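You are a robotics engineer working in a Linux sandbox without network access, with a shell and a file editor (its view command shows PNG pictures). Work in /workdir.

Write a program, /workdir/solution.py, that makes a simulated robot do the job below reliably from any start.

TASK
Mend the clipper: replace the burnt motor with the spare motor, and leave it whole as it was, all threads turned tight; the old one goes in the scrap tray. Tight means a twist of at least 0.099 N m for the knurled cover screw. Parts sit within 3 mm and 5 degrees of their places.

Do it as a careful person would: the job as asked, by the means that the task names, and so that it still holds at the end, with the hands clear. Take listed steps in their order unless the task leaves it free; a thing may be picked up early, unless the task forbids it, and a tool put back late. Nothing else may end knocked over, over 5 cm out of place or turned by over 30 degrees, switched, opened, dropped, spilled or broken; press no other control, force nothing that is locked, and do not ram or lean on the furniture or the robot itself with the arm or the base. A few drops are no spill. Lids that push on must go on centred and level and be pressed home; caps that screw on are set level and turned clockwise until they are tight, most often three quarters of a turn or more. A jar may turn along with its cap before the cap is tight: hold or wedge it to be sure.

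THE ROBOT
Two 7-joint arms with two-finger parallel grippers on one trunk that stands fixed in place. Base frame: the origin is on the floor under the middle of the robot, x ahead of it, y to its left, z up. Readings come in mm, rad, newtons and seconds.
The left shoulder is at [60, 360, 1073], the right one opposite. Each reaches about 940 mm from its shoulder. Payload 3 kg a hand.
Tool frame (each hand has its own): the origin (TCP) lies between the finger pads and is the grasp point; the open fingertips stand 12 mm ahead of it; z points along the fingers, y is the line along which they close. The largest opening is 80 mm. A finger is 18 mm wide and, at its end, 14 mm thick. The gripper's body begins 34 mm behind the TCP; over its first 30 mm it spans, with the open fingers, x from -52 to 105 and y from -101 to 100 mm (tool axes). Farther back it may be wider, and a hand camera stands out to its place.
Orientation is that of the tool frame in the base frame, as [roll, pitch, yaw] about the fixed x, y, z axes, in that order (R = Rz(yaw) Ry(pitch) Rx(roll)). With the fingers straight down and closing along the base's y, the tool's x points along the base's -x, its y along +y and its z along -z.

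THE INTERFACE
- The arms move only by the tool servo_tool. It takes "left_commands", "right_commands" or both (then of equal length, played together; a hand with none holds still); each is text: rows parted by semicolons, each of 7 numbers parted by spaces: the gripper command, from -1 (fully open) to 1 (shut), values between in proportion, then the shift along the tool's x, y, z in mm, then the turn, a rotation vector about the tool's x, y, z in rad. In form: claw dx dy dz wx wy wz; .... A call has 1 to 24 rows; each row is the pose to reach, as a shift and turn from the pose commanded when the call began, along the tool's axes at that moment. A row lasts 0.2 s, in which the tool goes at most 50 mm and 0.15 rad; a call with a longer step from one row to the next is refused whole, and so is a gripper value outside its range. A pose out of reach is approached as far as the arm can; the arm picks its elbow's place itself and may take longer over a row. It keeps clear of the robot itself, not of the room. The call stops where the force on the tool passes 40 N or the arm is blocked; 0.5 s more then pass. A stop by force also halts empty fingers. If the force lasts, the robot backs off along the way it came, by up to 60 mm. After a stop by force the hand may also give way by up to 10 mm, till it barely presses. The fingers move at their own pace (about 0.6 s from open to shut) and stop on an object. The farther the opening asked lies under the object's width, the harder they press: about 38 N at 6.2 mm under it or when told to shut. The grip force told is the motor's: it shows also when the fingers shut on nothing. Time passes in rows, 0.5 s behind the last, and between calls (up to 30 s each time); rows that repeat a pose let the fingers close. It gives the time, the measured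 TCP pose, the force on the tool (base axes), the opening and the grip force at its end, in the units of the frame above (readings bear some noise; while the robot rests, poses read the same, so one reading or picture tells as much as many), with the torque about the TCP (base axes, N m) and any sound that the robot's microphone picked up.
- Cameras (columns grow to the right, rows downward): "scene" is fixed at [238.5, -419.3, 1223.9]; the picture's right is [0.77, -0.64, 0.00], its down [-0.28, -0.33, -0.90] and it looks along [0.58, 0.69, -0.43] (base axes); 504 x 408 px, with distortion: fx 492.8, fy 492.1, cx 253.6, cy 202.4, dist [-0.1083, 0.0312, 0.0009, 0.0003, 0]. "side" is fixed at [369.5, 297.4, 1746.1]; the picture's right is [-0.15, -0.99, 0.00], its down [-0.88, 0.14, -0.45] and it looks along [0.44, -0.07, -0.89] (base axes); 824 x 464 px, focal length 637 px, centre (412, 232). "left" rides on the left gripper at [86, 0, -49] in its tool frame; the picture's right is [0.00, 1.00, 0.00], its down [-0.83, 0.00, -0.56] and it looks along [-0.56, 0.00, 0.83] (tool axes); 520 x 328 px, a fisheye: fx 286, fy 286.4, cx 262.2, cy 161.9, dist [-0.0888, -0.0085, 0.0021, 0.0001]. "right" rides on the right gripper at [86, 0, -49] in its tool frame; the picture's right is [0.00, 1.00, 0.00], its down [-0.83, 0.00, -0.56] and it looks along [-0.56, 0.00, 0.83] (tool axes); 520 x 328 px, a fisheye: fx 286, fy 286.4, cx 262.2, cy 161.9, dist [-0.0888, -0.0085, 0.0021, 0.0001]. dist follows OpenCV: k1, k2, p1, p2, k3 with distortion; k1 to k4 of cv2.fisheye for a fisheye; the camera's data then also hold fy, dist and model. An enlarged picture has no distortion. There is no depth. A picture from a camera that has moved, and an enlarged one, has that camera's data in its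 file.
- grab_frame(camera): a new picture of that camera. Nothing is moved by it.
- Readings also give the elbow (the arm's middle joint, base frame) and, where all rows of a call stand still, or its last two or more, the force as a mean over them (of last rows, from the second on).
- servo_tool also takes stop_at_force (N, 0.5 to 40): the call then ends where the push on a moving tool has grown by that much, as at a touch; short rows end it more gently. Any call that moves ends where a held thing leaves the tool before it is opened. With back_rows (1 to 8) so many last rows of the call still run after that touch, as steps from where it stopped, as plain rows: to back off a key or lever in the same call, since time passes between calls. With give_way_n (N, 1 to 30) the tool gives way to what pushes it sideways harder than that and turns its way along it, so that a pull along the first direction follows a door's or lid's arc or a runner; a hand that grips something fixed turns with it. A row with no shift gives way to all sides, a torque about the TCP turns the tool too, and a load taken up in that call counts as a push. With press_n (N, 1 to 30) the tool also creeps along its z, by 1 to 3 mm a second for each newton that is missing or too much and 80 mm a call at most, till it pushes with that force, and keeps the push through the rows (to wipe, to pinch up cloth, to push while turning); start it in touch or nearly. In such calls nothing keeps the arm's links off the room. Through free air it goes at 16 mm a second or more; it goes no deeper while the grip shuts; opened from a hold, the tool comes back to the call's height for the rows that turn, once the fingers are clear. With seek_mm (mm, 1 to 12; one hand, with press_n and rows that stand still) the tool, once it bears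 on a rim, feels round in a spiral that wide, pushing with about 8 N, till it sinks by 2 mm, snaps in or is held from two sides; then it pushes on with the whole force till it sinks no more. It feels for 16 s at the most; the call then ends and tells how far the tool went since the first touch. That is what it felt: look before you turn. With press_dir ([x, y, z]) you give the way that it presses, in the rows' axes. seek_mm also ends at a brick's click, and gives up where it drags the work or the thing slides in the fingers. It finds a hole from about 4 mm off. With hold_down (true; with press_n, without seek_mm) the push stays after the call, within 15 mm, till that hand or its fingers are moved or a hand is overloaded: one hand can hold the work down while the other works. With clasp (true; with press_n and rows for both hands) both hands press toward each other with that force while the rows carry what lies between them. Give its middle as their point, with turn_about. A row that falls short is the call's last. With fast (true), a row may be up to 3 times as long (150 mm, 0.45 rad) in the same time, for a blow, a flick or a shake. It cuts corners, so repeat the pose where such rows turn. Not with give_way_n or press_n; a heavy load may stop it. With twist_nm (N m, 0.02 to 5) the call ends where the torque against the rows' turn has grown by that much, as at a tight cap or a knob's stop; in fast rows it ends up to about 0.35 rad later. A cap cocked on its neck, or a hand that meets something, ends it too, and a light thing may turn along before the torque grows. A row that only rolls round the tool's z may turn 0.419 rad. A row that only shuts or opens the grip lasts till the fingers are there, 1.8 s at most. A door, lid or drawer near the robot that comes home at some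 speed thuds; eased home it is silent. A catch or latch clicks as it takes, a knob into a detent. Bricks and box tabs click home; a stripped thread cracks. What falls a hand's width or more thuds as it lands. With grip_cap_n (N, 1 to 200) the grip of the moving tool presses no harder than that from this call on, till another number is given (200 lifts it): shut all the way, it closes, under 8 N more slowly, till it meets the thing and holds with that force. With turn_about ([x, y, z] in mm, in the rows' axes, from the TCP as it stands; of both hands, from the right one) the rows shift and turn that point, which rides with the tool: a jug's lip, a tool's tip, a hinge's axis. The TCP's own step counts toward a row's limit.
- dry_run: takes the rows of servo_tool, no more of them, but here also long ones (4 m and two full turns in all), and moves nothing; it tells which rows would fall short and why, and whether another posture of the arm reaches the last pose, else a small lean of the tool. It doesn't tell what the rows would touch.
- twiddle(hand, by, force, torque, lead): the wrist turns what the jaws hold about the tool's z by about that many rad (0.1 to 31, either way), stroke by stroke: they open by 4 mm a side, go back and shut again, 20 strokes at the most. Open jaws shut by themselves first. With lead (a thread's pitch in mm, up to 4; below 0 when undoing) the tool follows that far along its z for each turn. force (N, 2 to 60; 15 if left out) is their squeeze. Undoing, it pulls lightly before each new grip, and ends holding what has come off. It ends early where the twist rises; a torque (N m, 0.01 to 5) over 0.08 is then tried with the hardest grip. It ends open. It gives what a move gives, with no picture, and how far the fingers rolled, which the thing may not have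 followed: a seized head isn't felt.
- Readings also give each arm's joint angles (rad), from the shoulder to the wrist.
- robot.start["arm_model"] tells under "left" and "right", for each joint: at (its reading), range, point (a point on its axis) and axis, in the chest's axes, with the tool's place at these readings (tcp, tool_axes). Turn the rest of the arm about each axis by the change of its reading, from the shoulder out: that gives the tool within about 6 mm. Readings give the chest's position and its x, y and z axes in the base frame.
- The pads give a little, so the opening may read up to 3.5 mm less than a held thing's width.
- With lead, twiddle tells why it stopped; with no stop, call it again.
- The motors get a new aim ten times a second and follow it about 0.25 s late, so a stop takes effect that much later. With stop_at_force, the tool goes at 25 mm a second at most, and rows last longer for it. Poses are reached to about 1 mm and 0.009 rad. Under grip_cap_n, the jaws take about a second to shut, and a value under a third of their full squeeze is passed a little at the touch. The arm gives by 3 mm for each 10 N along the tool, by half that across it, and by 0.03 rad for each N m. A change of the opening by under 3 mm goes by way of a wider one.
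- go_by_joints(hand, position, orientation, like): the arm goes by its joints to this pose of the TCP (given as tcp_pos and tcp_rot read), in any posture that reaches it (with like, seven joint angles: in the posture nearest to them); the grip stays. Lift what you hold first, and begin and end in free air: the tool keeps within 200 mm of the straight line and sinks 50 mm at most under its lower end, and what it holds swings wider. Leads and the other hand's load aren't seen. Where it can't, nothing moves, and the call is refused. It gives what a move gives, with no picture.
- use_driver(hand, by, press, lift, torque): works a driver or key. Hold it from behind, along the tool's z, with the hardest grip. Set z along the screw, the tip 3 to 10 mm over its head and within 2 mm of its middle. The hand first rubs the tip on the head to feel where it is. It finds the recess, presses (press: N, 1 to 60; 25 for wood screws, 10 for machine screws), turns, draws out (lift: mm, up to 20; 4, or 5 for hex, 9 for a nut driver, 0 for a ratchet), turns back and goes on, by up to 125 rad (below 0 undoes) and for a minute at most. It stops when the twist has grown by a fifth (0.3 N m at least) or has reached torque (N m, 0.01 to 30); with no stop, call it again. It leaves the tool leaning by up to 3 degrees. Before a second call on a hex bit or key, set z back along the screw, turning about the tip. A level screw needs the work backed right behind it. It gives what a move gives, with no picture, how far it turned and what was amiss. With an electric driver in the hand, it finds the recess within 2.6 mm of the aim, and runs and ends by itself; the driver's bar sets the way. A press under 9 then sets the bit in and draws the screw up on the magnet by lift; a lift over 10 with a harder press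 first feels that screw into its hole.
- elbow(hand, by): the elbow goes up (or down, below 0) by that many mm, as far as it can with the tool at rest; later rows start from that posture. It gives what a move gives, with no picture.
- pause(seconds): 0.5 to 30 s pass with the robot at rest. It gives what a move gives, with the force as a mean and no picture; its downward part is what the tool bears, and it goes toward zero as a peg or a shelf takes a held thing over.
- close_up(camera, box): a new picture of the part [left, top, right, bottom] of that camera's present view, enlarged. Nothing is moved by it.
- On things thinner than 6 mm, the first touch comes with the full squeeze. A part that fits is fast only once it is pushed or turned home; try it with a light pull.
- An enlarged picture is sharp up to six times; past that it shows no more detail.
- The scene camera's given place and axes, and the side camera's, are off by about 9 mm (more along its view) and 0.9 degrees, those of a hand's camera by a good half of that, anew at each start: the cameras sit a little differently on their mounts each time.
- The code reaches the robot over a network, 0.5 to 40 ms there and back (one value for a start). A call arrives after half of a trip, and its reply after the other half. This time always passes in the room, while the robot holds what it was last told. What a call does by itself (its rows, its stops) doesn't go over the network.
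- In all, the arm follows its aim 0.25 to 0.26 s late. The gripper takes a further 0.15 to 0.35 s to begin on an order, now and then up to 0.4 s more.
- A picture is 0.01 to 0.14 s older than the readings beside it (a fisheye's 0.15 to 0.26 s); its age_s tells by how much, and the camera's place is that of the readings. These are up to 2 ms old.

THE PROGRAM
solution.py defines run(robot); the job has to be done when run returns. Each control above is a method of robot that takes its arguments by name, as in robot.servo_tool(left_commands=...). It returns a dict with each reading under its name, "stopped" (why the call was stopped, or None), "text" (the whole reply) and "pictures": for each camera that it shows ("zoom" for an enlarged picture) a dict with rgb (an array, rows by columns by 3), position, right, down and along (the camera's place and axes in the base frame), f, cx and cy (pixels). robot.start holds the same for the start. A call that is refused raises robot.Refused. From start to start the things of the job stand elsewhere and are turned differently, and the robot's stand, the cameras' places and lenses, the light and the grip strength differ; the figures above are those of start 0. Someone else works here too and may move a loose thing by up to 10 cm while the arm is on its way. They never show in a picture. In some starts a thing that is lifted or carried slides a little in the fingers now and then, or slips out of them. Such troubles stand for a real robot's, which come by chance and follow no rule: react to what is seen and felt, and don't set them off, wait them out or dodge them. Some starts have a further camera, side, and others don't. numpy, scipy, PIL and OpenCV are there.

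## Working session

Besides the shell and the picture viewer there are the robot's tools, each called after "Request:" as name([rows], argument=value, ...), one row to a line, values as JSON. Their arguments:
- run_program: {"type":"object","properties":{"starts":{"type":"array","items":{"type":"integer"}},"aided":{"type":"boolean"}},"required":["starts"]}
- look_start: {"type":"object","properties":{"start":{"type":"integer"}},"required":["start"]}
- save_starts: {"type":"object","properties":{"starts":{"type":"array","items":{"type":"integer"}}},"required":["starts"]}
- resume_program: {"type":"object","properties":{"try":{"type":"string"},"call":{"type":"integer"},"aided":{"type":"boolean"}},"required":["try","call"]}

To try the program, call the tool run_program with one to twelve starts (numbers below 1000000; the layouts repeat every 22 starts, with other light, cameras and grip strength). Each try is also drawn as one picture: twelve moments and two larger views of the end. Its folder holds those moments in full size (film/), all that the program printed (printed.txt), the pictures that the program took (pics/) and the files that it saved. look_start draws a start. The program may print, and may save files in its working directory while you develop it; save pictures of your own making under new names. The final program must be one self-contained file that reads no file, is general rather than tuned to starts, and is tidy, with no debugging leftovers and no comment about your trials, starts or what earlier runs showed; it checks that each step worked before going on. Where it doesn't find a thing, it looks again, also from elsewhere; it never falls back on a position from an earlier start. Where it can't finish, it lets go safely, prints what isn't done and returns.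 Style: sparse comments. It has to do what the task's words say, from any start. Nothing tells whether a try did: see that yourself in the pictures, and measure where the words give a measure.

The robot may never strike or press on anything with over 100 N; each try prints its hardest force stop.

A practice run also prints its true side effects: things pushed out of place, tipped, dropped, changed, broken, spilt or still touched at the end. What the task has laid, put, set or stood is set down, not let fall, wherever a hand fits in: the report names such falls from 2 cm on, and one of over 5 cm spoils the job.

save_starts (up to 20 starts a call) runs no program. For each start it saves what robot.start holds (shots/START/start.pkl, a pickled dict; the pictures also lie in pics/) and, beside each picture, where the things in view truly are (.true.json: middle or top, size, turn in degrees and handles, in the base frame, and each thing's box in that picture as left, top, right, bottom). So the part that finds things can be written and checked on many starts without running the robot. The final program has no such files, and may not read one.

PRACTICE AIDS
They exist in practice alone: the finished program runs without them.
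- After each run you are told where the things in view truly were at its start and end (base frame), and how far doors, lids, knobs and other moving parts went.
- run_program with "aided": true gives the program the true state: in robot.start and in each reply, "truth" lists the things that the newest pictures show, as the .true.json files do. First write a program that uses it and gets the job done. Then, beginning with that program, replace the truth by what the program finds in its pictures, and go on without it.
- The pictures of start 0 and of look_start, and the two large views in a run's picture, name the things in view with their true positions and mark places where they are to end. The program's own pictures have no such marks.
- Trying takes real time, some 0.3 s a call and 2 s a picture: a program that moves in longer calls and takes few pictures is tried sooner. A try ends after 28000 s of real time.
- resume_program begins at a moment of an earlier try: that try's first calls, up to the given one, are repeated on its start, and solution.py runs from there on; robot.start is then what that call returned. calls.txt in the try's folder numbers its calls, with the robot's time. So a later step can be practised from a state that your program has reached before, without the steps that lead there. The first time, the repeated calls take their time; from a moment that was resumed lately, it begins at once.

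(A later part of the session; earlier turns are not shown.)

```bash
cd /workdir; ls; ls src; wc -l src/*; cat src/1_geo.py src/2_vis.py
```

```text
__pycache__
base.py
build.sh
dev.py
lab.py
mont.py
pics
py
runs
shots
solution.py
src
start0
v
vis.py
1_geo.py
2_vis.py
3_parts.py
4_arm.py
5_bench.py
x_gather.py
x_hand.py
   73 src/1_geo.py
  234 src/2_vis.py
   90 src/3_parts.py
  149 src/4_arm.py
  173 src/5_bench.py
   42 src/x_gather.py
   13 src/x_hand.py
  774 total
"""Replaces the burnt motor of a hair clipper. Units: mm, rad, N, N m."""
import itertools

import cv2
import numpy as np
from scipy.optimize import least_squares
from scipy.spatial import ConvexHull
from scipy.spatial.transform import Rotation

X, Y, Z = np.eye(3)
DOWN = np.diag([-1., 1., -1.])
DEG = np.pi / 180
inv, norm = np.linalg.inv, np.linalg.norm


class Setback(Exception):
    """A step did not work and may be tried afresh."""


class Stuck(Exception):
    """The job cannot be finished."""


# Poses

def rot(v):
    return Rotation.from_rotvec(v).as_matrix()


def rotvec(R):
    return Rotation.from_matrix(R[:3, :3]).as_rotvec()


def frame(p=(0, 0, 0), R=np.eye(3)):
    T = np.eye(4)
    T[:3, 3], T[:3, :3] = p, R
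    return T


def flat(x, y, z, yaw=0.0):
    return frame((x, y, z), rot(Z * yaw))


def moved(T, pts):
    return np.asarray(pts, float) @ T[:3, :3].T + T[:3, 3]


def shifted(T, d):
    return frame(d) @ T


def nudged(T, x, about=(0, 0, 0)):
    """T shifted by x[:3] and turned by x[3:] fiftieths of a rad about one of its own points."""
    c = moved(T, about)
    return frame(c + x[:3], rot(np.asarray(x[3:]) / 50)) @ shifted(T, -c)


def heading(T):
    return np.arctan2(T[1, 0], T[0, 0])


def wrap(a):
    return (a + np.pi) % (2 * np.pi) - np.pi


def gap(A, B):
    return norm(A[:3, 3] - B[:3, 3]), norm(rotvec(A[:3, :3].T @ B[:3, :3]))


def grid(*axes):
    return np.array(list(itertools.product(*axes)), float)


# Shapes

def turned(profile, n=24):
    """Points of a body of revolution about z; the profile lists (radius, z)."""
    a = np.arange(n) * 2 * np.pi / n
    return np.vstack([np.c_[r * np.cos(a), r * np.sin(a), np.full(n, z)] for r, z in profile])


def rounded(hx, hy, r, levels, n=6):
    """Points of a box with round upright corners; levels lists (inset, z)."""
    pts = []
    for k, (sx, sy) in enumerate(((1, 1), (-1, 1), (-1, -1), (1, -1))):
        for a in (k + np.arange(n + 1) / n) * np.pi / 2:
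            pts += [(sx * (hx - r) + (r - d) * np.cos(a), sy * (hy - r) + (r - d) * np.sin(a), z) for d, z in levels]
    return np.array(pts)


class Solid:
    """A convex piece with points along its edges. With weight 0 it only hides other pieces."""

    def __init__(self, pts, colour=None, weight=1.0, step=1.5):
        hull = ConvexHull(pts)
        self.pts, self.colour = pts[hull.vertices], colour
        self.lo, self.hi = pts.min(0), pts.max(0)
        self.inner = (self.lo + self.hi) / 2 + grid(*[(-0.25, 0, 0.25)] * 3) * (self.hi - self.lo)
        self.planes = np.unique(hull.equations.round(5), axis=0)
        rows = []
        for i, (tri, near) in enumerate(zip(hull.simplices, hull.neighbors)):
            for k, j in enumerate(near):
                n1, n2 = hull.equations[i, :3], hull.equations[j, :3]
                if i < j and n1 @ n2 < 0.99999 and weight:
                    a, b = pts[np.delete(tri, k)]
                    size = norm(b - a)
                    n = max(1, round(size / step))
                    rows += [[*(a + (b - a) * (m + 0.5) / n), *((b - a) / size), *n1, *n2, weight * size / n / step]
                             for m in range(n)]
        self.edges = np.array(rows).reshape(-1, 13)

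    def hides(self, pts, eye):
        d0 = pts @ self.planes[:, :3].T + self.planes[:, 3]
        slope = self.planes[:, :3] @ eye + self.planes[:, 3] - d0
        t = -d0 / np.where(np.abs(slope) < 1e-9, 1e-9, slope)
        enter = np.where(slope < 0, t, 0).max(1)
        leave = np.where(slope > 0, t, 1).min(1)
        return (leave - np.maximum(enter, 0)) * norm(eye - pts, axis=1) > 0.4


def unhidden(pts, eye, others):
    seen = np.ones(len(pts), bool)
    for solids, pose in others:
        back = inv(pose)
        for solid in solids:
            seen &= ~solid.hides(moved(back, pts), moved(back, eye))
    return seen


def visible_edges(solids, T, eye, others):
    """Points, tangents and weights of the outline and creases seen from eye, in the model's frame."""
    e = moved(inv(T), eye)
    out = []
    for s in solids:
        E = s.edges
        f1, f2 = (((e - E[:, :3]) * E[:, k:k + 3]).sum(1) > 0 for k in (6, 9))
        crease = f1 & f2 & ((E[:, 6:9] * E[:, 9:12]).sum(1) < 0.8)
        E = np.c_[E[:, :6], E[:, 12] * np.where(crease, 0.4, 1)][(f1 != f2) | crease]
        out.append(E[unhidden(E[:, :3], e, [([o for o in solids if o is not s], np.eye(4))])])
    E = np.vstack(out)
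    E = E[unhidden(moved(T, E[:, :3]), eye, others)]
    return E[:, :3], E[:, 3:6], E[:, 6]


# Pictures

class View:
    """A picture with its camera. A camera's views share mount, which corrects its given place,
    and mat_hue, from which colours are reckoned."""

    def __init__(self, pic, mount, mat_hue=(0, 0), hidden_by=()):
        self.pic, self.mount, self.mat_hue, self.hidden_by = pic, mount, mat_hue, list(hidden_by)
        self.rgb = np.asarray(pic['rgb'])
        self.given = frame(pic['position'], np.array([pic['right'], pic['down'], pic['along']], float).T)
        self.log = np.log(self.rgb.astype(np.float32) + 12)
        self.hue = cv2.GaussianBlur(self.log[..., ::2] - self.log[..., 1:2], (0, 0), 1)
        self.cache = {}

    @property
    def T(self):
        return self.given @ frame(self.mount[:3], rot(self.mount[3:] / 100))

    @property
    def eye(self):
        return self.T[:3, 3]

    def project(self, pts):
        return project(self.pic, self.T, pts)

    def inside(self, uv, margin=2):
        h, w = self.rgb.shape[:2]
        return ((uv > margin) & (uv < [w - 1 - margin, h - 1 - margin])).all(-1)

    def scale(self, p):
        return self.pic['f'] / norm(p - self.eye)

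    def likeness(self, colour):
        if colour not in self.cache:
            off = norm(self.hue - self.mat_hue - colour[:2], axis=2) / colour[2]
            self.cache[colour] = np.exp(-0.5 * off ** 2).astype(np.float32)
        return self.cache[colour]

    def tint(self, solids, T, others=(), shifts=np.zeros((1, 3))):
        """A factor up to 1 for how well the colours agree with the model, at each shift."""
        total, area = np.zeros(len(shifts)), 1e-9
        for solid in solids:
            pts = moved(T, solid.inner)
            pts = pts[unhidden(pts, self.eye, [*others, *self.hidden_by]) & self.inside(self.project(pts))]
            if solid.colour and len(pts):
                size = np.prod(np.sort(solid.hi - solid.lo)[1:])
                total += size * sample(self.likeness(solid.colour), self.project(pts + shifts[:, None])).mean(1)
                area += size
        return 0.35 + 0.65 * np.minimum(total / area / 0.5, 1)

    def slopes(self, blur):
        if blur not in self.cache:
            im = cv2.GaussianBlur(self.log, (0, 0), blur)
            grey = im.mean(2, keepdims=True)
            im = np.dstack([grey, 1.5 * (im[..., :1] - im[..., 2:]), 1.5 * (im[..., 1:2] - grey)])
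            self.cache[blur] = [cv2.Sobel(im, cv2.CV_32F, *d, ksize=3, scale=blur * 2.5 / 8) for d in ((1, 0), (0, 1))]
        return self.cache[blur]

    def strength(self, uv, normal, blur=1.3):
        """How plainly an edge with that normal shows at each pixel, 0 to 1."""
        gx, gy = (sample(g, uv) for g in self.slopes(blur))
        nx, ny = normal[..., :1], normal[..., 1:]
        across, along = ((gx * nx + gy * ny) ** 2).sum(-1), ((gy * nx - gx * ny) ** 2).sum(-1)
        e = np.sqrt(np.maximum(across - 2 * along, 0))
        return e / (e + 0.15)

    def contour(self, solids, T, others=()):
        P, t, w = visible_edges(solids, T, self.eye, [*others, *self.hidden_by])
        uv = self.project(moved(T, P))
        d = self.project(moved(T, P + t)) - uv
        size = norm(d, axis=1) + 1e-9
        keep = self.inside(uv, 4)
        w = w * np.minimum(size / self.scale(T[:3, 3]), 1)
        return P[keep], uv[keep], (np.c_[-d[:, 1], d[:, 0]] / size[:, None])[keep], w[keep]


def project(pic, T, pts):
    P = (np.asarray(pts, float) - T[:3, 3]) @ T[:3, :3]
    x = P[..., :2] / np.maximum(P[..., 2:], 1e-3)
    if pic.get('model') == 'fisheye':
        r = np.maximum(norm(x, axis=-1, keepdims=True), 1e-9)
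        t = np.arctan(r)
        x = x * t * np.polyval([*pic['dist'][3::-1], 1], t * t) / r
    return x * [pic['f'], pic.get('fy', pic['f'])] + [pic['cx'] - 0.5, pic['cy'] - 0.5]


def sample(image, uv):
    return cv2.remap(image, np.ascontiguousarray(uv, np.float32), None, cv2.INTER_LINEAR)


def search(view, solids, poses, span, step, others=(), axes=(X, Y)):
    """Slides each pose along two axes. Returns (score, best pose) for each, the best first."""
    r = np.arange(-span, span + step / 2, step)
    shifts, found = grid(r, r) @ np.array(axes), []
    for T in poses:
        P, _, normal, w = view.contour(solids, T, others)
        if len(P) < 8:
            continue
        k = slice(None, None, len(P) // 150 + 1)
        blur = max(1.3, round(1.2 * step * view.scale(T[:3, 3])) / 2)
        e = view.strength(view.project(moved(T, P[k]) + shifts[:, None]), normal[None, k], blur)
        score = e @ w[k] / w[k].sum() * view.tint(solids, T, others, shifts)
        found.append((score.max(), shifted(T, shifts[score.argmax()])))
    return sorted(found, key=lambda f: -f[0])


def match(view, solids, poses, span, step, others=(), axes=(X, Y, Z), keep=3, about=(0, 0, 0)):
    """The best (score, pose) of a model that may slide along two axes and turn about the third."""
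    best = (0.0, poses[0])
    for _, T in search(view, solids, poses, span, step, others, axes[:2])[:keep]:
        def pose(x, T=T):
            return nudged(T, [*(x[0] * axes[0] + x[1] * axes[1]), *(x[2] * axes[2])], about)

        x, score = fit(lambda x: [(view, solids, pose(x), others)], (4, 4, 6), (0.7 * step, 1, 0.6, 0.35, 0.25))
        score *= view.tint(solids, pose(x), others)[0]
        if score > best[0]:
            best = (score, pose(x))
    return best


def fit(items, prior, reach=(2.0, 1.2, 0.7, 0.4, 0.25)):
    """Pulls model edges onto picture edges. items(x) lists (view, solids, pose, others) for parameters x,
    whose spreads prior gives. Returns x and the share of the edges that the pictures bear out."""
    n = len(prior)
    x, stiff, score = np.zeros(n), 1 / np.square(np.asarray(prior, float)), 0.0
    for sigma in reach:
        found = []
        for view, solids, T, others in items(x):
            P, uv, normal, w = view.contour(solids, T, others)
            px = view.scale(T[:3, 3])
            s = np.linspace(-3, 3, 37) * max(sigma * px, 1.5)
            e = np.zeros((0, len(s)))
            if len(P):
                e = view.strength(uv[:, None] + normal[:, None] * s[:, None], normal[:, None])
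            found.append((P, uv, normal / px, w, np.broadcast_to(s / px, e.shape), e))

        def offsets(x):
            return np.concatenate([((v.project(moved(T, P)) - uv) * normal).sum(1)
                                   for (v, _, T, _), (P, uv, normal, *_) in zip(items(x), found)])

        w, s, e = (np.concatenate([f[k] for f in found]) for k in (3, 4, 5))
        if len(w) < 8:
            return x, 0.0
        J = np.array([offsets(x + d * 0.05) for d in np.eye(n)]).T / 0.05
        before, after = np.roll(e, 1, 1), np.roll(e, -1, 1)
        peak = (e >= before) & (e > after)
        peak[:, [0, -1]] = False
        between = 0.5 * (before - after) / np.minimum(before + after - 2 * e, -1e-6)
        s = s + (s[:, 1:2] - s[:, :1]) * np.clip(between, -0.5, 0.5)
        dx = np.zeros(n)
        for _ in range(6):
            like = peak * e ** 2 * np.exp(-0.5 * ((s - (J @ dx)[:, None]) / sigma) ** 2)
            total = like.sum(1) + 1e-9
            trust = w * total / (total + 0.1) / max(sigma, 0.5) ** 2
            dx = np.linalg.solve(J.T @ (J * trust[:, None]) + np.diag(stiff),
                                 J.T @ (trust * (like * s).sum(1) / total) - stiff * x)
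        x = x + dx
        support = peak * np.minimum(e / 0.45, 1) * np.exp(-0.5 * ((s - (J @ dx)[:, None]) / 0.45) ** 2)
        score = float(w @ support.max(1) / w.sum())
    items(x)
    return x, score
```

```bash
cd /workdir; cat src/3_parts.py src/4_arm.py
```

```text
# The things of the job. Each has x toward the comb and its origin under its middle.

# Colours: log(red / green) and log(blue / green) against those of the mat, and their spread.
MAT, STEEL, CREAM, BROWN = (0.0, 0.0, 0.07), (0.16, -0.14, 0.08), (0.24, -0.26, 0.13), (0.38, -0.3, 0.16)
BLUE, RED, BRASS, YELLOW = (-0.15, 0.26, 0.13), (0.88, -0.07, 0.33), (0.45, -0.85, 0.4), (0.39, -1.3, 0.45)


class Part:
    """grips: (closing axis, TCP, width, how far the TCP may be raised). rests: other ways to lie.
    turn: the least turn about z after which it looks the same."""

    def __init__(self, name, solids, grips=(), rests=(), turn=2 * np.pi):
        self.name, self.solids, self.grips, self.turn = name, solids, grips, turn
        self.rests = [np.eye(3)] + [rot(np.array(r) * DEG) for r in rests]
        self.pts = np.vstack([s.pts for s in solids])
        self.lo, self.hi = self.pts.min(0), self.pts.max(0)
        self.middle, self.size = (self.lo + self.hi) / 2, max(self.hi - self.lo)
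        self.boxes = [(s.lo, s.hi) for s in solids]
        self.skin = np.vstack([grid(*[np.linspace(a, b, int((b - a) / 9) + 2) for a, b in zip(*box)])
                               for box in self.boxes])

    def resting(self, R, x, y, floor):
        """The pose with orientation R and the middle over (x, y), lying on the height floor."""
        T = shifted(frame(R=R), (x, y, 0) - R @ self.middle)
        return shifted(T, Z * (floor - moved(T, self.pts)[:, 2].min()))


def block(x, y, z, colour=None, **options):
    return Solid(grid(x, y, z), colour, **options)


def ring(r, z, x=0.0, weight=1.0):
    return Solid(turned([(r, z - 0.02), (r, z + 0.02)]) + X * x, weight=weight, step=1)


def motor(can, cap):
    arc = np.linspace(-1, 1, 7) * np.arcsin(10 / 13.5)
    section = [(s * 13.5 * np.cos(a), 10 + 13.5 * np.sin(a)) for s in (1, -1) for a in arc]
    rods = [turned([(r, a), (r, b)], 12)[:, [2, 0, 1]] + Z * 10 for r, a, b in ((1, 19, 29), (3.9, 29, 37))]
    return [Solid(np.array([(x, *p) for x in (-14, 19) for p in section]), can),
            Solid(np.array([(x, *p) for x in (-19, -14) for p in section]), cap),
            Solid(rods[0], weight=0.5), Solid(rods[1], BRASS)]


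def cover_solids(at=(0, 0, 0)):
    shoulder = [(12 * (1 - np.cos(a)), 11.5 + 16 * np.sin(a)) for a in np.linspace(0, np.pi / 2, 7)]
    return [Solid(rounded(86.5, 23, 14, [(0, 0), *shoulder]) + at, RED, step=4),
            Solid(grid((30.6, 52.5), (-5.85, 5.85), (27.5, 29)) + at)]


def screw_head(at=(0, 0, 0)):
    return Solid(turned([(7.95, 11), (7.95, 20.2), (7.15, 21)]) + at, BRASS, step=1)


MOTOR_GRIPS = [(Y, (0, 0, 15), 27, 7), (Y, (0, 0, 22), 27, 2), (X, (9, 0, 15), 56, 4)]
MOTOR_RESTS = [(90, 0, 0), (-90, 0, 0), (0, -90, 0)]
BOX_RESTS = [(0, 90, 0), (90, 0, 0), (180, 0, 0)]

SCREW = Part('screw', [screw_head(), Solid(turned([(2, 0.5), (2, 11)], 12), step=1)],
             [(Y, (0, 0, 24.5), 16, 0)], [(0, 90, 0), (180, 0, 0)], turn=0)
COVER = Part('cover', cover_solids() + [ring(2.5, 27.55, -14)], [(Y, (0, 0, 18), 46, 2)], [(90, 0, 0), (180, 0, 0)])
CLAMP = Part('clamp', [block((-7, 7), (-17.5, 17.5), (20.5, 23.5), BLUE), block((-7, 7), (-6, 6), (23.5, 31.5), BLUE)]
             + [block((-7, 7), (s * 15.3, s * 17.5), (0, 20.5), BLUE) for s in (1, -1)],
             [(Y, (0, 0, 24.5), 35, 2)], BOX_RESTS, turn=np.pi)
YOKE = Part('yoke', [block((-6, 6), (-13, 13), (15, 24), CREAM)]
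            + [block((-6, 6), (s * 4.5, s * 13), (0, 15), CREAM) for s in (1, -1)],
            [(Y, (0, 0, 23), 26, 2)], BOX_RESTS, turn=np.pi)
BURNT = Part('burnt motor', motor(BROWN, None), MOTOR_GRIPS, MOTOR_RESTS)
SPARE = Part('spare motor', motor(STEEL, STEEL), MOTOR_GRIPS, MOTOR_RESTS)
STAND = Part('screw stand', [Solid(turned([(14, 0), (14, 4)]), STEEL), Solid(turned([(8, 4), (8, 16)]), STEEL),
                             ring(3.9, 16.05)], turn=0)
TRAY = Part('scrap tray', [Solid(rounded(55, 45, 8, [(2, 0), (0, 22)]), YELLOW, step=3)], turn=np.pi)
TRAY.boxes = [(np.array(a), np.array(b)) for a, b in (
    ((-55, -45, 0), (55, 45, 4)), ((-55, -45, 0), (-49, 45, 22)), ((49, -45, 0), (55, 45, 22)),
    ((-55, -45, 0), (55, -39, 22)), ((-55, 39, 0), (55, 45, 22)))]

# The clipper's origin is on the mat, under the middle of the motor's can.
SEATS = {BURNT: (0, 0, 12), SPARE: (0, 0, 12), CLAMP: (0, 0, 12), YOKE: (33, 0, 12),
         COVER: (-15, 0, 21), SCREW: (-29, 0, 38)}
JIG = block((-114.3, 111.7), (-33.2, 33.2), (0, 6.5), step=4)
CLOSED = [screw_head(SEATS[SCREW]), *cover_solids(SEATS[COVER])]
BODY = Part('clipper', [Solid(turned([(4.9, 34), (4.9, 44)]) - X * 29, BRASS, step=1), ring(3, 44.05, -29),
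                        Solid(rounded(86, 23, 14, [(4, 9), (0, 16), (0, 21)]) - X * 15, weight=0.6, step=3)])
BODY.boxes = [(np.array(a), np.array(b)) for a, b in (
    ((-115, -34, 0), (112, 34, 15)), ((-101, -23, 0), (100, 23, 20.5)), ((-101, -20, 0), (-38, 20, 28)),
    ((48, -23, 0), (100, 23, 27)), ((-34, -5, 0), (-24, 5, 44)))]
PITCH, THREAD = 0.7, 4.3
CARD_LEAN, CARD_HEIGHT = 27 * DEG, 300


# Arms

SHOULDER = {'left': np.array([60., 360., 1073.]), 'right': np.array([60., -360., 1073.])}
WRIST_MIDDLE = {'left': -0.785, 'right': 0.785}
CAMERA = frame((86, 0, -49), np.array([[0, 1, 0], [-0.8272, 0, -0.5619], [-0.5619, 0, 0.8272]]).T)


def tool(p, yaw, pitch=0.0, roll=0.0):
    """Fingers down, the camera behind the heading yaw. A pitch over 0 raises the camera."""
    return frame(p, rot(Z * yaw) @ DOWN @ rot(Y * pitch) @ rot(X * roll))


def aimed_at(p, yaw, pitch, distance):
    T = tool((0, 0, 0), yaw, pitch)
    return shifted(T, p - moved(T @ CAMERA, Z * distance))


def finger_solids(opening):
    return [Solid(np.vstack([grid((-10, 10), s * (opening / 2 + np.array([-0.5, 16])), (13, -10)),
                             grid((-12, 12), s * (opening / 2 + np.array([2, 32])), (-45,))]), weight=0)
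            for s in (1, -1)]


def finger_points(opening):
    return np.vstack([grid((-9, 0, 9), s * (opening / 2 + np.array(y)), z)
                      for s in (1, -1) for y, z in (((0, 7, 14), (12, 0, -12)), ((10, 26), (-22,)))])


HAND_POINTS = np.vstack([
    grid((-21, 0, 21), np.arange(-100, 101, 10), (-34,)),
    grid((-24, 24), np.arange(-100, 101, 20), (-70, -105)),
    grid((-52, -40, -28), (-20, 0, 20), (-46, -85)),
    grid((-60, 60), (-90, 0, 90), (-125, -200)),
    [(x, y, z) for x, z in ((76, -58), (97, -45), (110, -65), (90, -86)) for y in (-13, 0, 13)]])


class Arm:
    def __init__(self, robot, side):
        self.robot, self.side = robot, side
        self.reply, self.lens = robot.start, robot.start['pictures'][side]
        self.aim, self.opening = self.pose, 80.0
        self.mount, self.mat_hue, self.offsets = np.zeros(6), np.zeros(2), []

    def read(self, name):
        return self.reply[f'{self.side}_{name}']

    @property
    def pose(self):
        return frame(self.read('tcp_pos'), Rotation.from_euler('xyz', self.read('tcp_rot')).as_matrix())

    @property
    def width(self):
        return self.read('gripper_width')

    def split(self, T):
        """The tool's lean from the vertical, its yaw as the wrist can take it, and the wrist's share of that."""
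        axis = np.cross(-Z, T[:3, 2])
        lean = axis * np.arctan2(norm(axis), -T[2, 2]) / max(norm(axis), 1e-9)
        out = T[:3, 3] - 207 * T[:3, 2] - SHOULDER[self.side]
        middle = np.arctan2(out[1], out[0]) + WRIST_MIDDLE[self.side]
        share = wrap(heading(rot(-lean) @ T[:3, :3] @ DOWN) - middle)
        return lean, middle + share, share

    def spare_reach(self, T):
        out = T[:3, 3] - 207 * T[:3, 2] - SHOULDER[self.side]
        across = out - T[:3, 2] * (out @ T[:3, 2])
        return 714 - norm(out - 88 * across / norm(across))

    def reaches(self, T):
        return self.spare_reach(T) > 0 and abs(self.split(T)[2]) < 2.7

    def line(self, A, B, step, turn=0.14):
        (lean0, yaw0, _), (lean1, yaw1, _) = self.split(A), self.split(B)
        n = int(max(gap(A, B)[0] / step, (abs(yaw1 - yaw0) + norm(lean1 - lean0)) / turn)) + 1
        return [frame(A[:3, 3] + t * (B - A)[:3, 3],
                      rot(lean0 + t * (lean1 - lean0)) @ rot(Z * (yaw0 + t * (yaw1 - yaw0))) @ DOWN)
                for t in np.arange(1, n + 1) / n]

    def play(self, rows, **options):
        """Plays (opening, pose) rows in one call and tells why it stopped, if it did."""
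        text = []
        for opening, T in rows:
            D = inv(self.aim) @ T
            text.append(' '.join(f'{v:.4f}' for v in (1 - opening / 40, *D[:3, 3], *rotvec(D))))
        self.reply = self.robot.servo_tool(**{f'{self.side}_commands': '; '.join(text)}, **options)
        self.opening, self.aim = rows[-1]
        off, turn = gap(self.aim, self.pose)
        if self.reply['stopped'] or off > 12 or turn > 0.12:
            self.aim = self.pose
        return self.reply['stopped']

    def follow(self, poses, step=45.0, **options):
        while poses:
            rows = [T for A, B in zip([self.aim, *poses], poses) for T in self.line(A, B, step)]
            why = self.play([(self.opening, T) for T in rows[:20]], **options)
            if why:
                return why
            poses = rows[20:]

    def go(self, T, step=30.0, **options):
        return self.follow([T, T], step, **options)

    def lower(self, T, force=3.0, step=2.0):
        """Goes toward T until something is touched."""
        return self.follow([T], step, stop_at_force=force)

    def rise(self, height, step=15.0):
        return self.follow([shifted(self.aim, Z * height)], step)

    def settle(self, T, within=0.4):
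        """Corrects the command until the measured pose is T."""
        for _ in range(8):
            now = self.pose
            d, w = (T - now)[:3, 3], rotvec(T[:3, :3] @ now[:3, :3].T)
            if norm(d * [1, 1, 0.5]) < within and norm(w) < 0.015 * within:
                return
            gain = 1 if norm(d) > 1.5 else 0.7
            if self.follow([frame(self.aim[:3, 3] + gain * d, rot(0.7 * w) @ self.aim[:3, :3])], 10):
                return

    def jaws(self, opening):
        self.play([(opening, self.aim)] * 2)

    def rest(self):
        self.reply = self.robot.pause(seconds=0.5)

    def load(self):
        self.rest()
        return -self.read('mean force')[2]

    def photo(self, p=None, half=None):
        """The whole picture, or an enlarged one of half mm around the point p."""
        self.rest()
        pose = self.pose
        eye = pose @ CAMERA @ frame(self.mount[:3], rot(self.mount[3:] / 100))
        if p is None:
            pic = dict(self.robot.grab_frame(camera=self.side)['pictures'][self.side])
        else:
            size = np.array(self.lens['rgb'].shape[1::-1])
            h = min(half * self.lens['f'] / norm(p - eye[:3, 3]), size.min() / 2 - 1)
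            centre = np.clip(project(self.lens, eye, p), h, size - h)
            reply = self.robot.close_up(camera=self.side, box=[float(v) for v in (*(centre - h), *(centre + h))])
            pic = dict(reply['pictures']['zoom'])
        # The camera's given place and the tool's reading differ by a steady offset.
        self.offsets.append(pic['position'] - (pose @ CAMERA)[:3, 3])
        pic['position'] = pic['position'] - np.median(self.offsets, axis=0)
        return View(pic, self.mount, self.mat_hue, [(finger_solids(self.width), pose)])
```

```bash
cd /workdir; cat src/5_bench.py; cat lab.py dev.py build.sh py; cat /tmp/t1.py
```

```text
# What is known of the bench

CELL = 2.5
XS, YS = np.arange(350, 1100, CELL), np.arange(-620, 780, CELL)
PLAN = grid(XS, YS, [0]).reshape(len(XS), len(YS), 3)


def from_above(view, image, z):
    """An image of this view, laid onto the plan at the height z."""
    return sample(image, view.project(PLAN + Z * z))


def patches(mask, least):
    n, labels, stats, _ = cv2.connectedComponentsWithStats(mask.astype(np.uint8))
    order = np.argsort(-stats[:, cv2.CC_STAT_AREA])
    return [labels == i for i in order if i and stats[i, cv2.CC_STAT_AREA] * CELL ** 2 > least]


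def cells(pts):
    i = np.round((pts[..., :2] - PLAN[0, 0, :2]) / CELL).astype(int)
    return tuple(np.moveaxis(np.clip(i, 0, np.array(PLAN.shape[:2]) - 1), -1, 0))


def learn_mat_hue(view):
    hue = view.hue[view.log.mean(2) > np.percentile(view.log, 25)]
    blueness = hue[:, 1] - hue[:, 0]
    view.mat_hue[:] = np.median(hue[blueness > np.percentile(blueness, 80)], axis=0)


def spot_clipper(view):
    """The best (score, pose) of the closed clipper among the red patches, at any likely bench height."""
    level, found = 780, [(0.0, None)]
    for patch in patches(from_above(view, view.likeness(RED), level) > 0.4, 3000)[:6]:
        pts = PLAN[patch] + Z * level
        along = np.linalg.svd(pts - pts.mean(0), full_matrices=False)[2][0]
        ray, yaw = pts.mean(0) - view.eye, np.arctan2(along[1], along[0])
        poses = [flat(*(view.eye + ray * (z + 35 - view.eye[2]) / ray[2] - Z * 35), yaw + back + turn) @ frame(X * 15)
                 for z in range(620, 870, 15) for back in (0, np.pi) for turn in (-0.06, 0, 0.06)]
        found += search(view, [*CLOSED, JIG], poses, 12, 3)[:1]
    return max(found, key=lambda f: f[0])


def calibrate(views, T, loose):
    """Fits the camera's mount, and the closed clipper's pose if loose, to its views. Returns (score, pose)."""
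    mount, marks = views[0].mount, np.array([(-29, 0, 59), (37, 0, 50), (15, 0, 50)])
    spread = np.array([4, 4, 4, 0.7, 0.7, 0.7] + [30 if loose else 0.1] * 4)
    sights = []
    for view in views:
        _, B = match(view, [*CLOSED, JIG], [T], 14, 1.25, keep=1)
        sights.append(view.project(moved(B, marks)))

    def pose(x):
        mount[:] = x[:6]
        return nudged(T, [*x[6:9], 0, 0, x[9]])

    def misfit(x):
        pts = moved(pose(x), marks)
        return np.concatenate([(v.project(pts) - uv).ravel() / v.scale(pts[0]) / 0.5
                               for v, uv in zip(views, sights)] + [x / spread])

    first = least_squares(misfit, np.r_[mount, np.zeros(4)], loss='soft_l1', f_scale=2).x

    def items(x):
        B = pose(first + x)
        return [(v, CLOSED[::2], B, [(CLOSED[1:2], B)]) for v in views]

    x, score = fit(items, spread, (1, 0.6, 0.4, 0.25, 0.25))
    return score, pose(first + x)


class Bench:
    def __init__(self):
        self.z, self.poses, self.card, self.mat = None, {}, None, None

    def chart(self, views):
        """Maps the free mat and the instruction card."""
        self.mat = np.zeros(PLAN.shape[:2], bool)
        for view in views:
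            self.mat |= from_above(view, view.likeness(MAT), self.z) > 0.4
        self.mat = cv2.morphologyEx(self.mat.astype(np.uint8), cv2.MORPH_CLOSE, np.ones((3, 3))) > 0
        self.mat = np.any(patches(self.mat, 20000), axis=0)
        light = from_above(views[0], views[0].log.mean(2), self.z)
        pale = from_above(views[0], views[0].likeness((0.17, -0.17, 0.12)), self.z) > 0.3
        bright = pale & (light > np.median(light[self.mat]) + 0.25)
        for card in patches(cv2.morphologyEx(bright.astype(np.uint8), cv2.MORPH_OPEN, np.ones((3, 3))), 15000)[:1]:
            first = card.argmax(0)
            on_mat = card.any(0) & self.mat[first - 6, np.arange(len(YS))]
            if on_mat.sum() < 20:
                continue
            x, y = XS[first[on_mat]], YS[on_mat]
            slope = max(np.arange(-0.4, 0.4, 0.005), key=lambda k: (abs(x - k * y - np.median(x - k * y)) < 2).sum())
            foot = flat(np.median(x - slope * y) - CELL, 0, self.z, -np.arctan(slope))
            pts = moved(inv(foot), PLAN[card])
            side = pts[pts[:, 0] < 100, 1]
            box = np.array([0, side.min() - CELL, -100]), np.array([300, side.max(), CARD_HEIGHT])
            self.card = box, foot @ frame(R=rot(Y * CARD_LEAN))

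    def clearance(self, pts, skip=()):
        """How far a set of points, or each of several sets, stays from the mat and all things."""
        boxes = [(box, T) for part, T in self.poses.items() if part not in skip for box in part.boxes]
        least = pts[..., 2].min(-1) - self.z
        for (lo, hi), T in boxes + ([self.card] if self.card else []):
            q = moved(inv(T), pts)
            least = np.minimum(least, np.maximum(lo - q, q - hi).max(-1).min(-1))
        return least

    def room(self, skip):
        """For each cell of the plan, the distance to the nearest thing or the mat's edge."""
        free = self.mat.astype(np.uint8)
        for part, T in self.poses.items():
            if part is not skip:
                corners = moved(T, np.vstack([grid(*zip(*box)) for box in part.boxes]))
                cv2.fillConvexPoly(free, cv2.convexHull(np.column_stack(cells(corners)[::-1]).astype(np.int32)), 0)
        return cv2.distanceTransform(free, cv2.DIST_L2, 5) * CELL

    def around(self, part):
        """The things that may hide this part."""
        p = self.poses.get(part)
        return [(other.solids, T) for other, T in self.poses.items()
                if other not in (part, TRAY, BODY) and (p is None or gap(p, T)[0] < 150)]

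    def floor_at(self, p):
        if TRAY in self.poses and (abs(moved(inv(self.poses[TRAY]), p)[:2]) < (50, 40)).all():
            return self.z + 4
        return self.z

    def recheck(self, view, part, span=24):
        """Looks for a part near its known pose and notes where it is."""
        T = self.poses[part]
        turns = [nudged(T, [0, 0, 0, 0, 0, a], part.middle) for a in ((0,) if part.turn == 0 or span < 8 else (-6, 0, 6))]
        score, T = match(view, part.solids, turns, span, 1 if span < 8 else 2, self.around(part), keep=2,
                         about=part.middle)
        self.note(view, part, score, T, 'recheck')
        if score > 0.5:
            self.poses[part] = T
        return score > 0.5

    def any_way(self, part, p, step):
        """The poses in which a part may lie at p."""
        floor = self.z if part is TRAY else self.floor_at(p)
        return [part.resting(rot(Z * yaw) @ R, *p[:2], floor) for i, R in enumerate(part.rests)
                for yaw in np.arange(0, max(2 * np.pi if i else part.turn, 0.1), step)]

    def identify(self, view, part, p):
        """Looks for a part lying in any way near p and notes where it is."""
        self.poses.pop(part, None)
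        score, T = match(view, part.solids, self.any_way(part, p, 10 * DEG), 18, 2, self.around(part), keep=5,
                         about=part.middle)
        self.note(view, part, score, T, 'identify')
        if score > 0.55:
            self.poses[part] = T
        return score > 0.55

    def candidates(self, view, part):
        """Places that show this part's colour and shape, the likeliest first."""
        height = (part.hi - part.lo).min() / 2
        like = from_above(view, view.likeness(part.solids[0].colour), self.z + height)
        width = np.sqrt(np.prod(part.hi[:2] - part.lo[:2])) / CELL
        peak = cv2.GaussianBlur(like, (0, 0), width / 3) - cv2.GaussianBlur(like, (0, 0), width)
        table = np.zeros(peak.shape, np.uint8)
        cv2.fillConvexPoly(table, cv2.convexHull(np.argwhere(self.mat)[:, ::-1].astype(np.int32)), 1)
        peak *= (peak == cv2.dilate(peak, np.ones((9, 9)))) & (cv2.dilate(table, np.ones((21, 21))) > 0)
        found = []
        for i in np.argsort(-peak, axis=None)[:20]:
            p = PLAN.reshape(-1, 3)[i] + Z * (self.z + height)
            if peak.flat[i] > 0.03 and len(found) < 8 and self.clearance(p[None], (part, TRAY)) > -2:
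                found += search(view, part.solids, self.any_way(part, p, 20 * DEG), 12, 3)[:1]
        return [moved(T, part.middle) for _, T in sorted(found, key=lambda f: -f[0])]

    def note(self, *args):
        pass


import pickle, glob, sys, time
sys.path.insert(0,'/workdir')
for f in sorted(glob.glob('/workdir/src/[0-9]_*.py')): exec(compile(open(f).read(), f, 'exec'))
from dev import *
def load(path):
    shots, truth = pickle.load(open(path + '/shots.pkl', 'rb'))
    mounts = {'l': np.zeros(6), 'r': np.zeros(6)}; V = {}; hues = mounts['hues'] = {'l': np.zeros(2), 'r': np.zeros(2)}
    for tag, pic, T, w, off in shots:
        v = View(pic, mounts['r' if tag[0] == 'r' else 'l'], hues['r' if tag[0] == 'r' else 'l'], [(finger_solids(w), T)]); v.tool = T; v.off = off
        V.setdefault(tag, []).append(v)
    return V, truth, mounts
import json, glob, cv2, numpy as np
np.set_printoptions(precision=2, suppress=True, linewidth=150)
def loadpic(f):
    f = f[:-4] if f.endswith('.png') else f
    pic = json.load(open(f + '.json')); pic['rgb'] = cv2.imread(f + '.png')[:, :, ::-1].copy(); return pic
def draw(items, gain=1.6):
    ims = {}
    for view, solids, T, others in items:
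        if id(view) not in ims: ims[id(view)] = np.clip(255 * (view.rgb[:, :, ::-1] / 255.) ** (1 / gain), 0, 255).astype(np.uint8).copy()
        im = ims[id(view)]
        P, uv, n, w = view.contour(solids, T, others)
        for u, k in zip(uv, w):
            cv2.circle(im, (int(u[0] * 16), int(u[1] * 16)), 14, (0, 255, 0) if k > 0.5 else (255, 255, 0), -1, cv2.LINE_AA, 4)
    return list(ims.values())
def sheet(ims, cols=3, w=520, out='/workdir/v/a.png'):
    ims = [cv2.resize(i, (w, int(w * i.shape[0] / i.shape[1])), interpolation=cv2.INTER_AREA) for i in ims]
    rows = []
    for i in range(0, len(ims), cols):
        r = ims[i:i + cols]; c = np.zeros((max(x.shape[0] for x in r), w * cols, 3), np.uint8)
        for j, x in enumerate(r): c[:x.shape[0], j * w:(j + 1) * w] = x
        rows.append(c)
    cv2.imwrite(out, np.vstack(rows))
OFF0 = np.array([.27, -1.03, 1.6]); M0 = np.array([5.0, 2.95, 6.1, .55, .85, .52])
def pic0(run, n):
    pic = loadpic(f'/workdir/runs/{run:03d}_start0/pics/{n:03d}_zoom'); pic['position'] = np.array(pic['position']) - OFF0; return pic
def SC(*s): return np.diag([*s, 1.])
#!/bin/sh
cd /workdir; cat "$@" > solution.py; python3 -m py_compile solution.py
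#!/bin/sh
cd /workdir; rm -f v/a.png; PYTHONPATH=/workdir:$PYTHONPATH exec python3 "$@"
from lab import *
ims=[]
for n in (14,17,8,10):
    V,truth,m=load(f'runs/022_start{n}')
    S=V['survey']; learn_mat_hue(S[0]); print(n,S[0].mat_hue); t=time.time()
    for v in S:
        s,T=spot_clipper(v); print('  clipper',round(s,2),T[:3,3],heading(T)/DEG,truth['hair clipper body']['centre'],round(time.time()-t,1))
    s,T=spot_clipper(S[0])
    for k in range(1,len(V['cal'])+1):
        s,T=calibrate(V['cal'][:k],T,True); print('  cal',k,round(s,2),T[:3,3],m['l'],round(time.time()-t,1))
    B=Bench(); B.z=T[2,3]; B.poses={BODY:T,COVER:T@frame(SEATS[COVER]),SCREW:T@frame(SEATS[SCREW])}; B.chart(S)
    (lo,hi),C=B.card; print('  card',moved(C,[0,lo[1],0]),moved(C,[0,hi[1],0]),truth.get('leaflet',{}).get('centre'))
    for part in (STAND,SPARE,TRAY):
        for v in S: print('  ',part.name,[tuple(p[:2].astype(int).tolist()) for p in B.candidates(v,part)],truth.get(part.name,{}).get('centre'),round(time.time()-t,1))
    B.note=lambda v,p,s,T,w: print('     ',w,p.name,round(s,2),moved(T,p.middle),round(heading(T)/DEG),T[2,2].round(2))
    B.identify(V['spare motor'][0],SPARE,np.array(truth['spare motor']['centre'])+[8,-6,0]); B.identify(V['scrap tray'][0],TRAY,np.array(truth['scrap tray']['centre'])+[8,-6,0])
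    B.identify(V['stand'][0],STAND,moved(T,[-170,15,8]))
    B.identify(V['stand'][0],YOKE,moved(T,[-170,15,8]));B.identify(V['spare motor'][0],BURNT,np.array(truth['spare motor']['centre'])); print(round(time.time()-t,1))
    ims.append(cv2.cvtColor(np.clip(B.room(None)*4,0,255).astype(np.uint8)[::-1,::-1],cv2.COLOR_GRAY2BGR))
sheet(ims,2,560)
```

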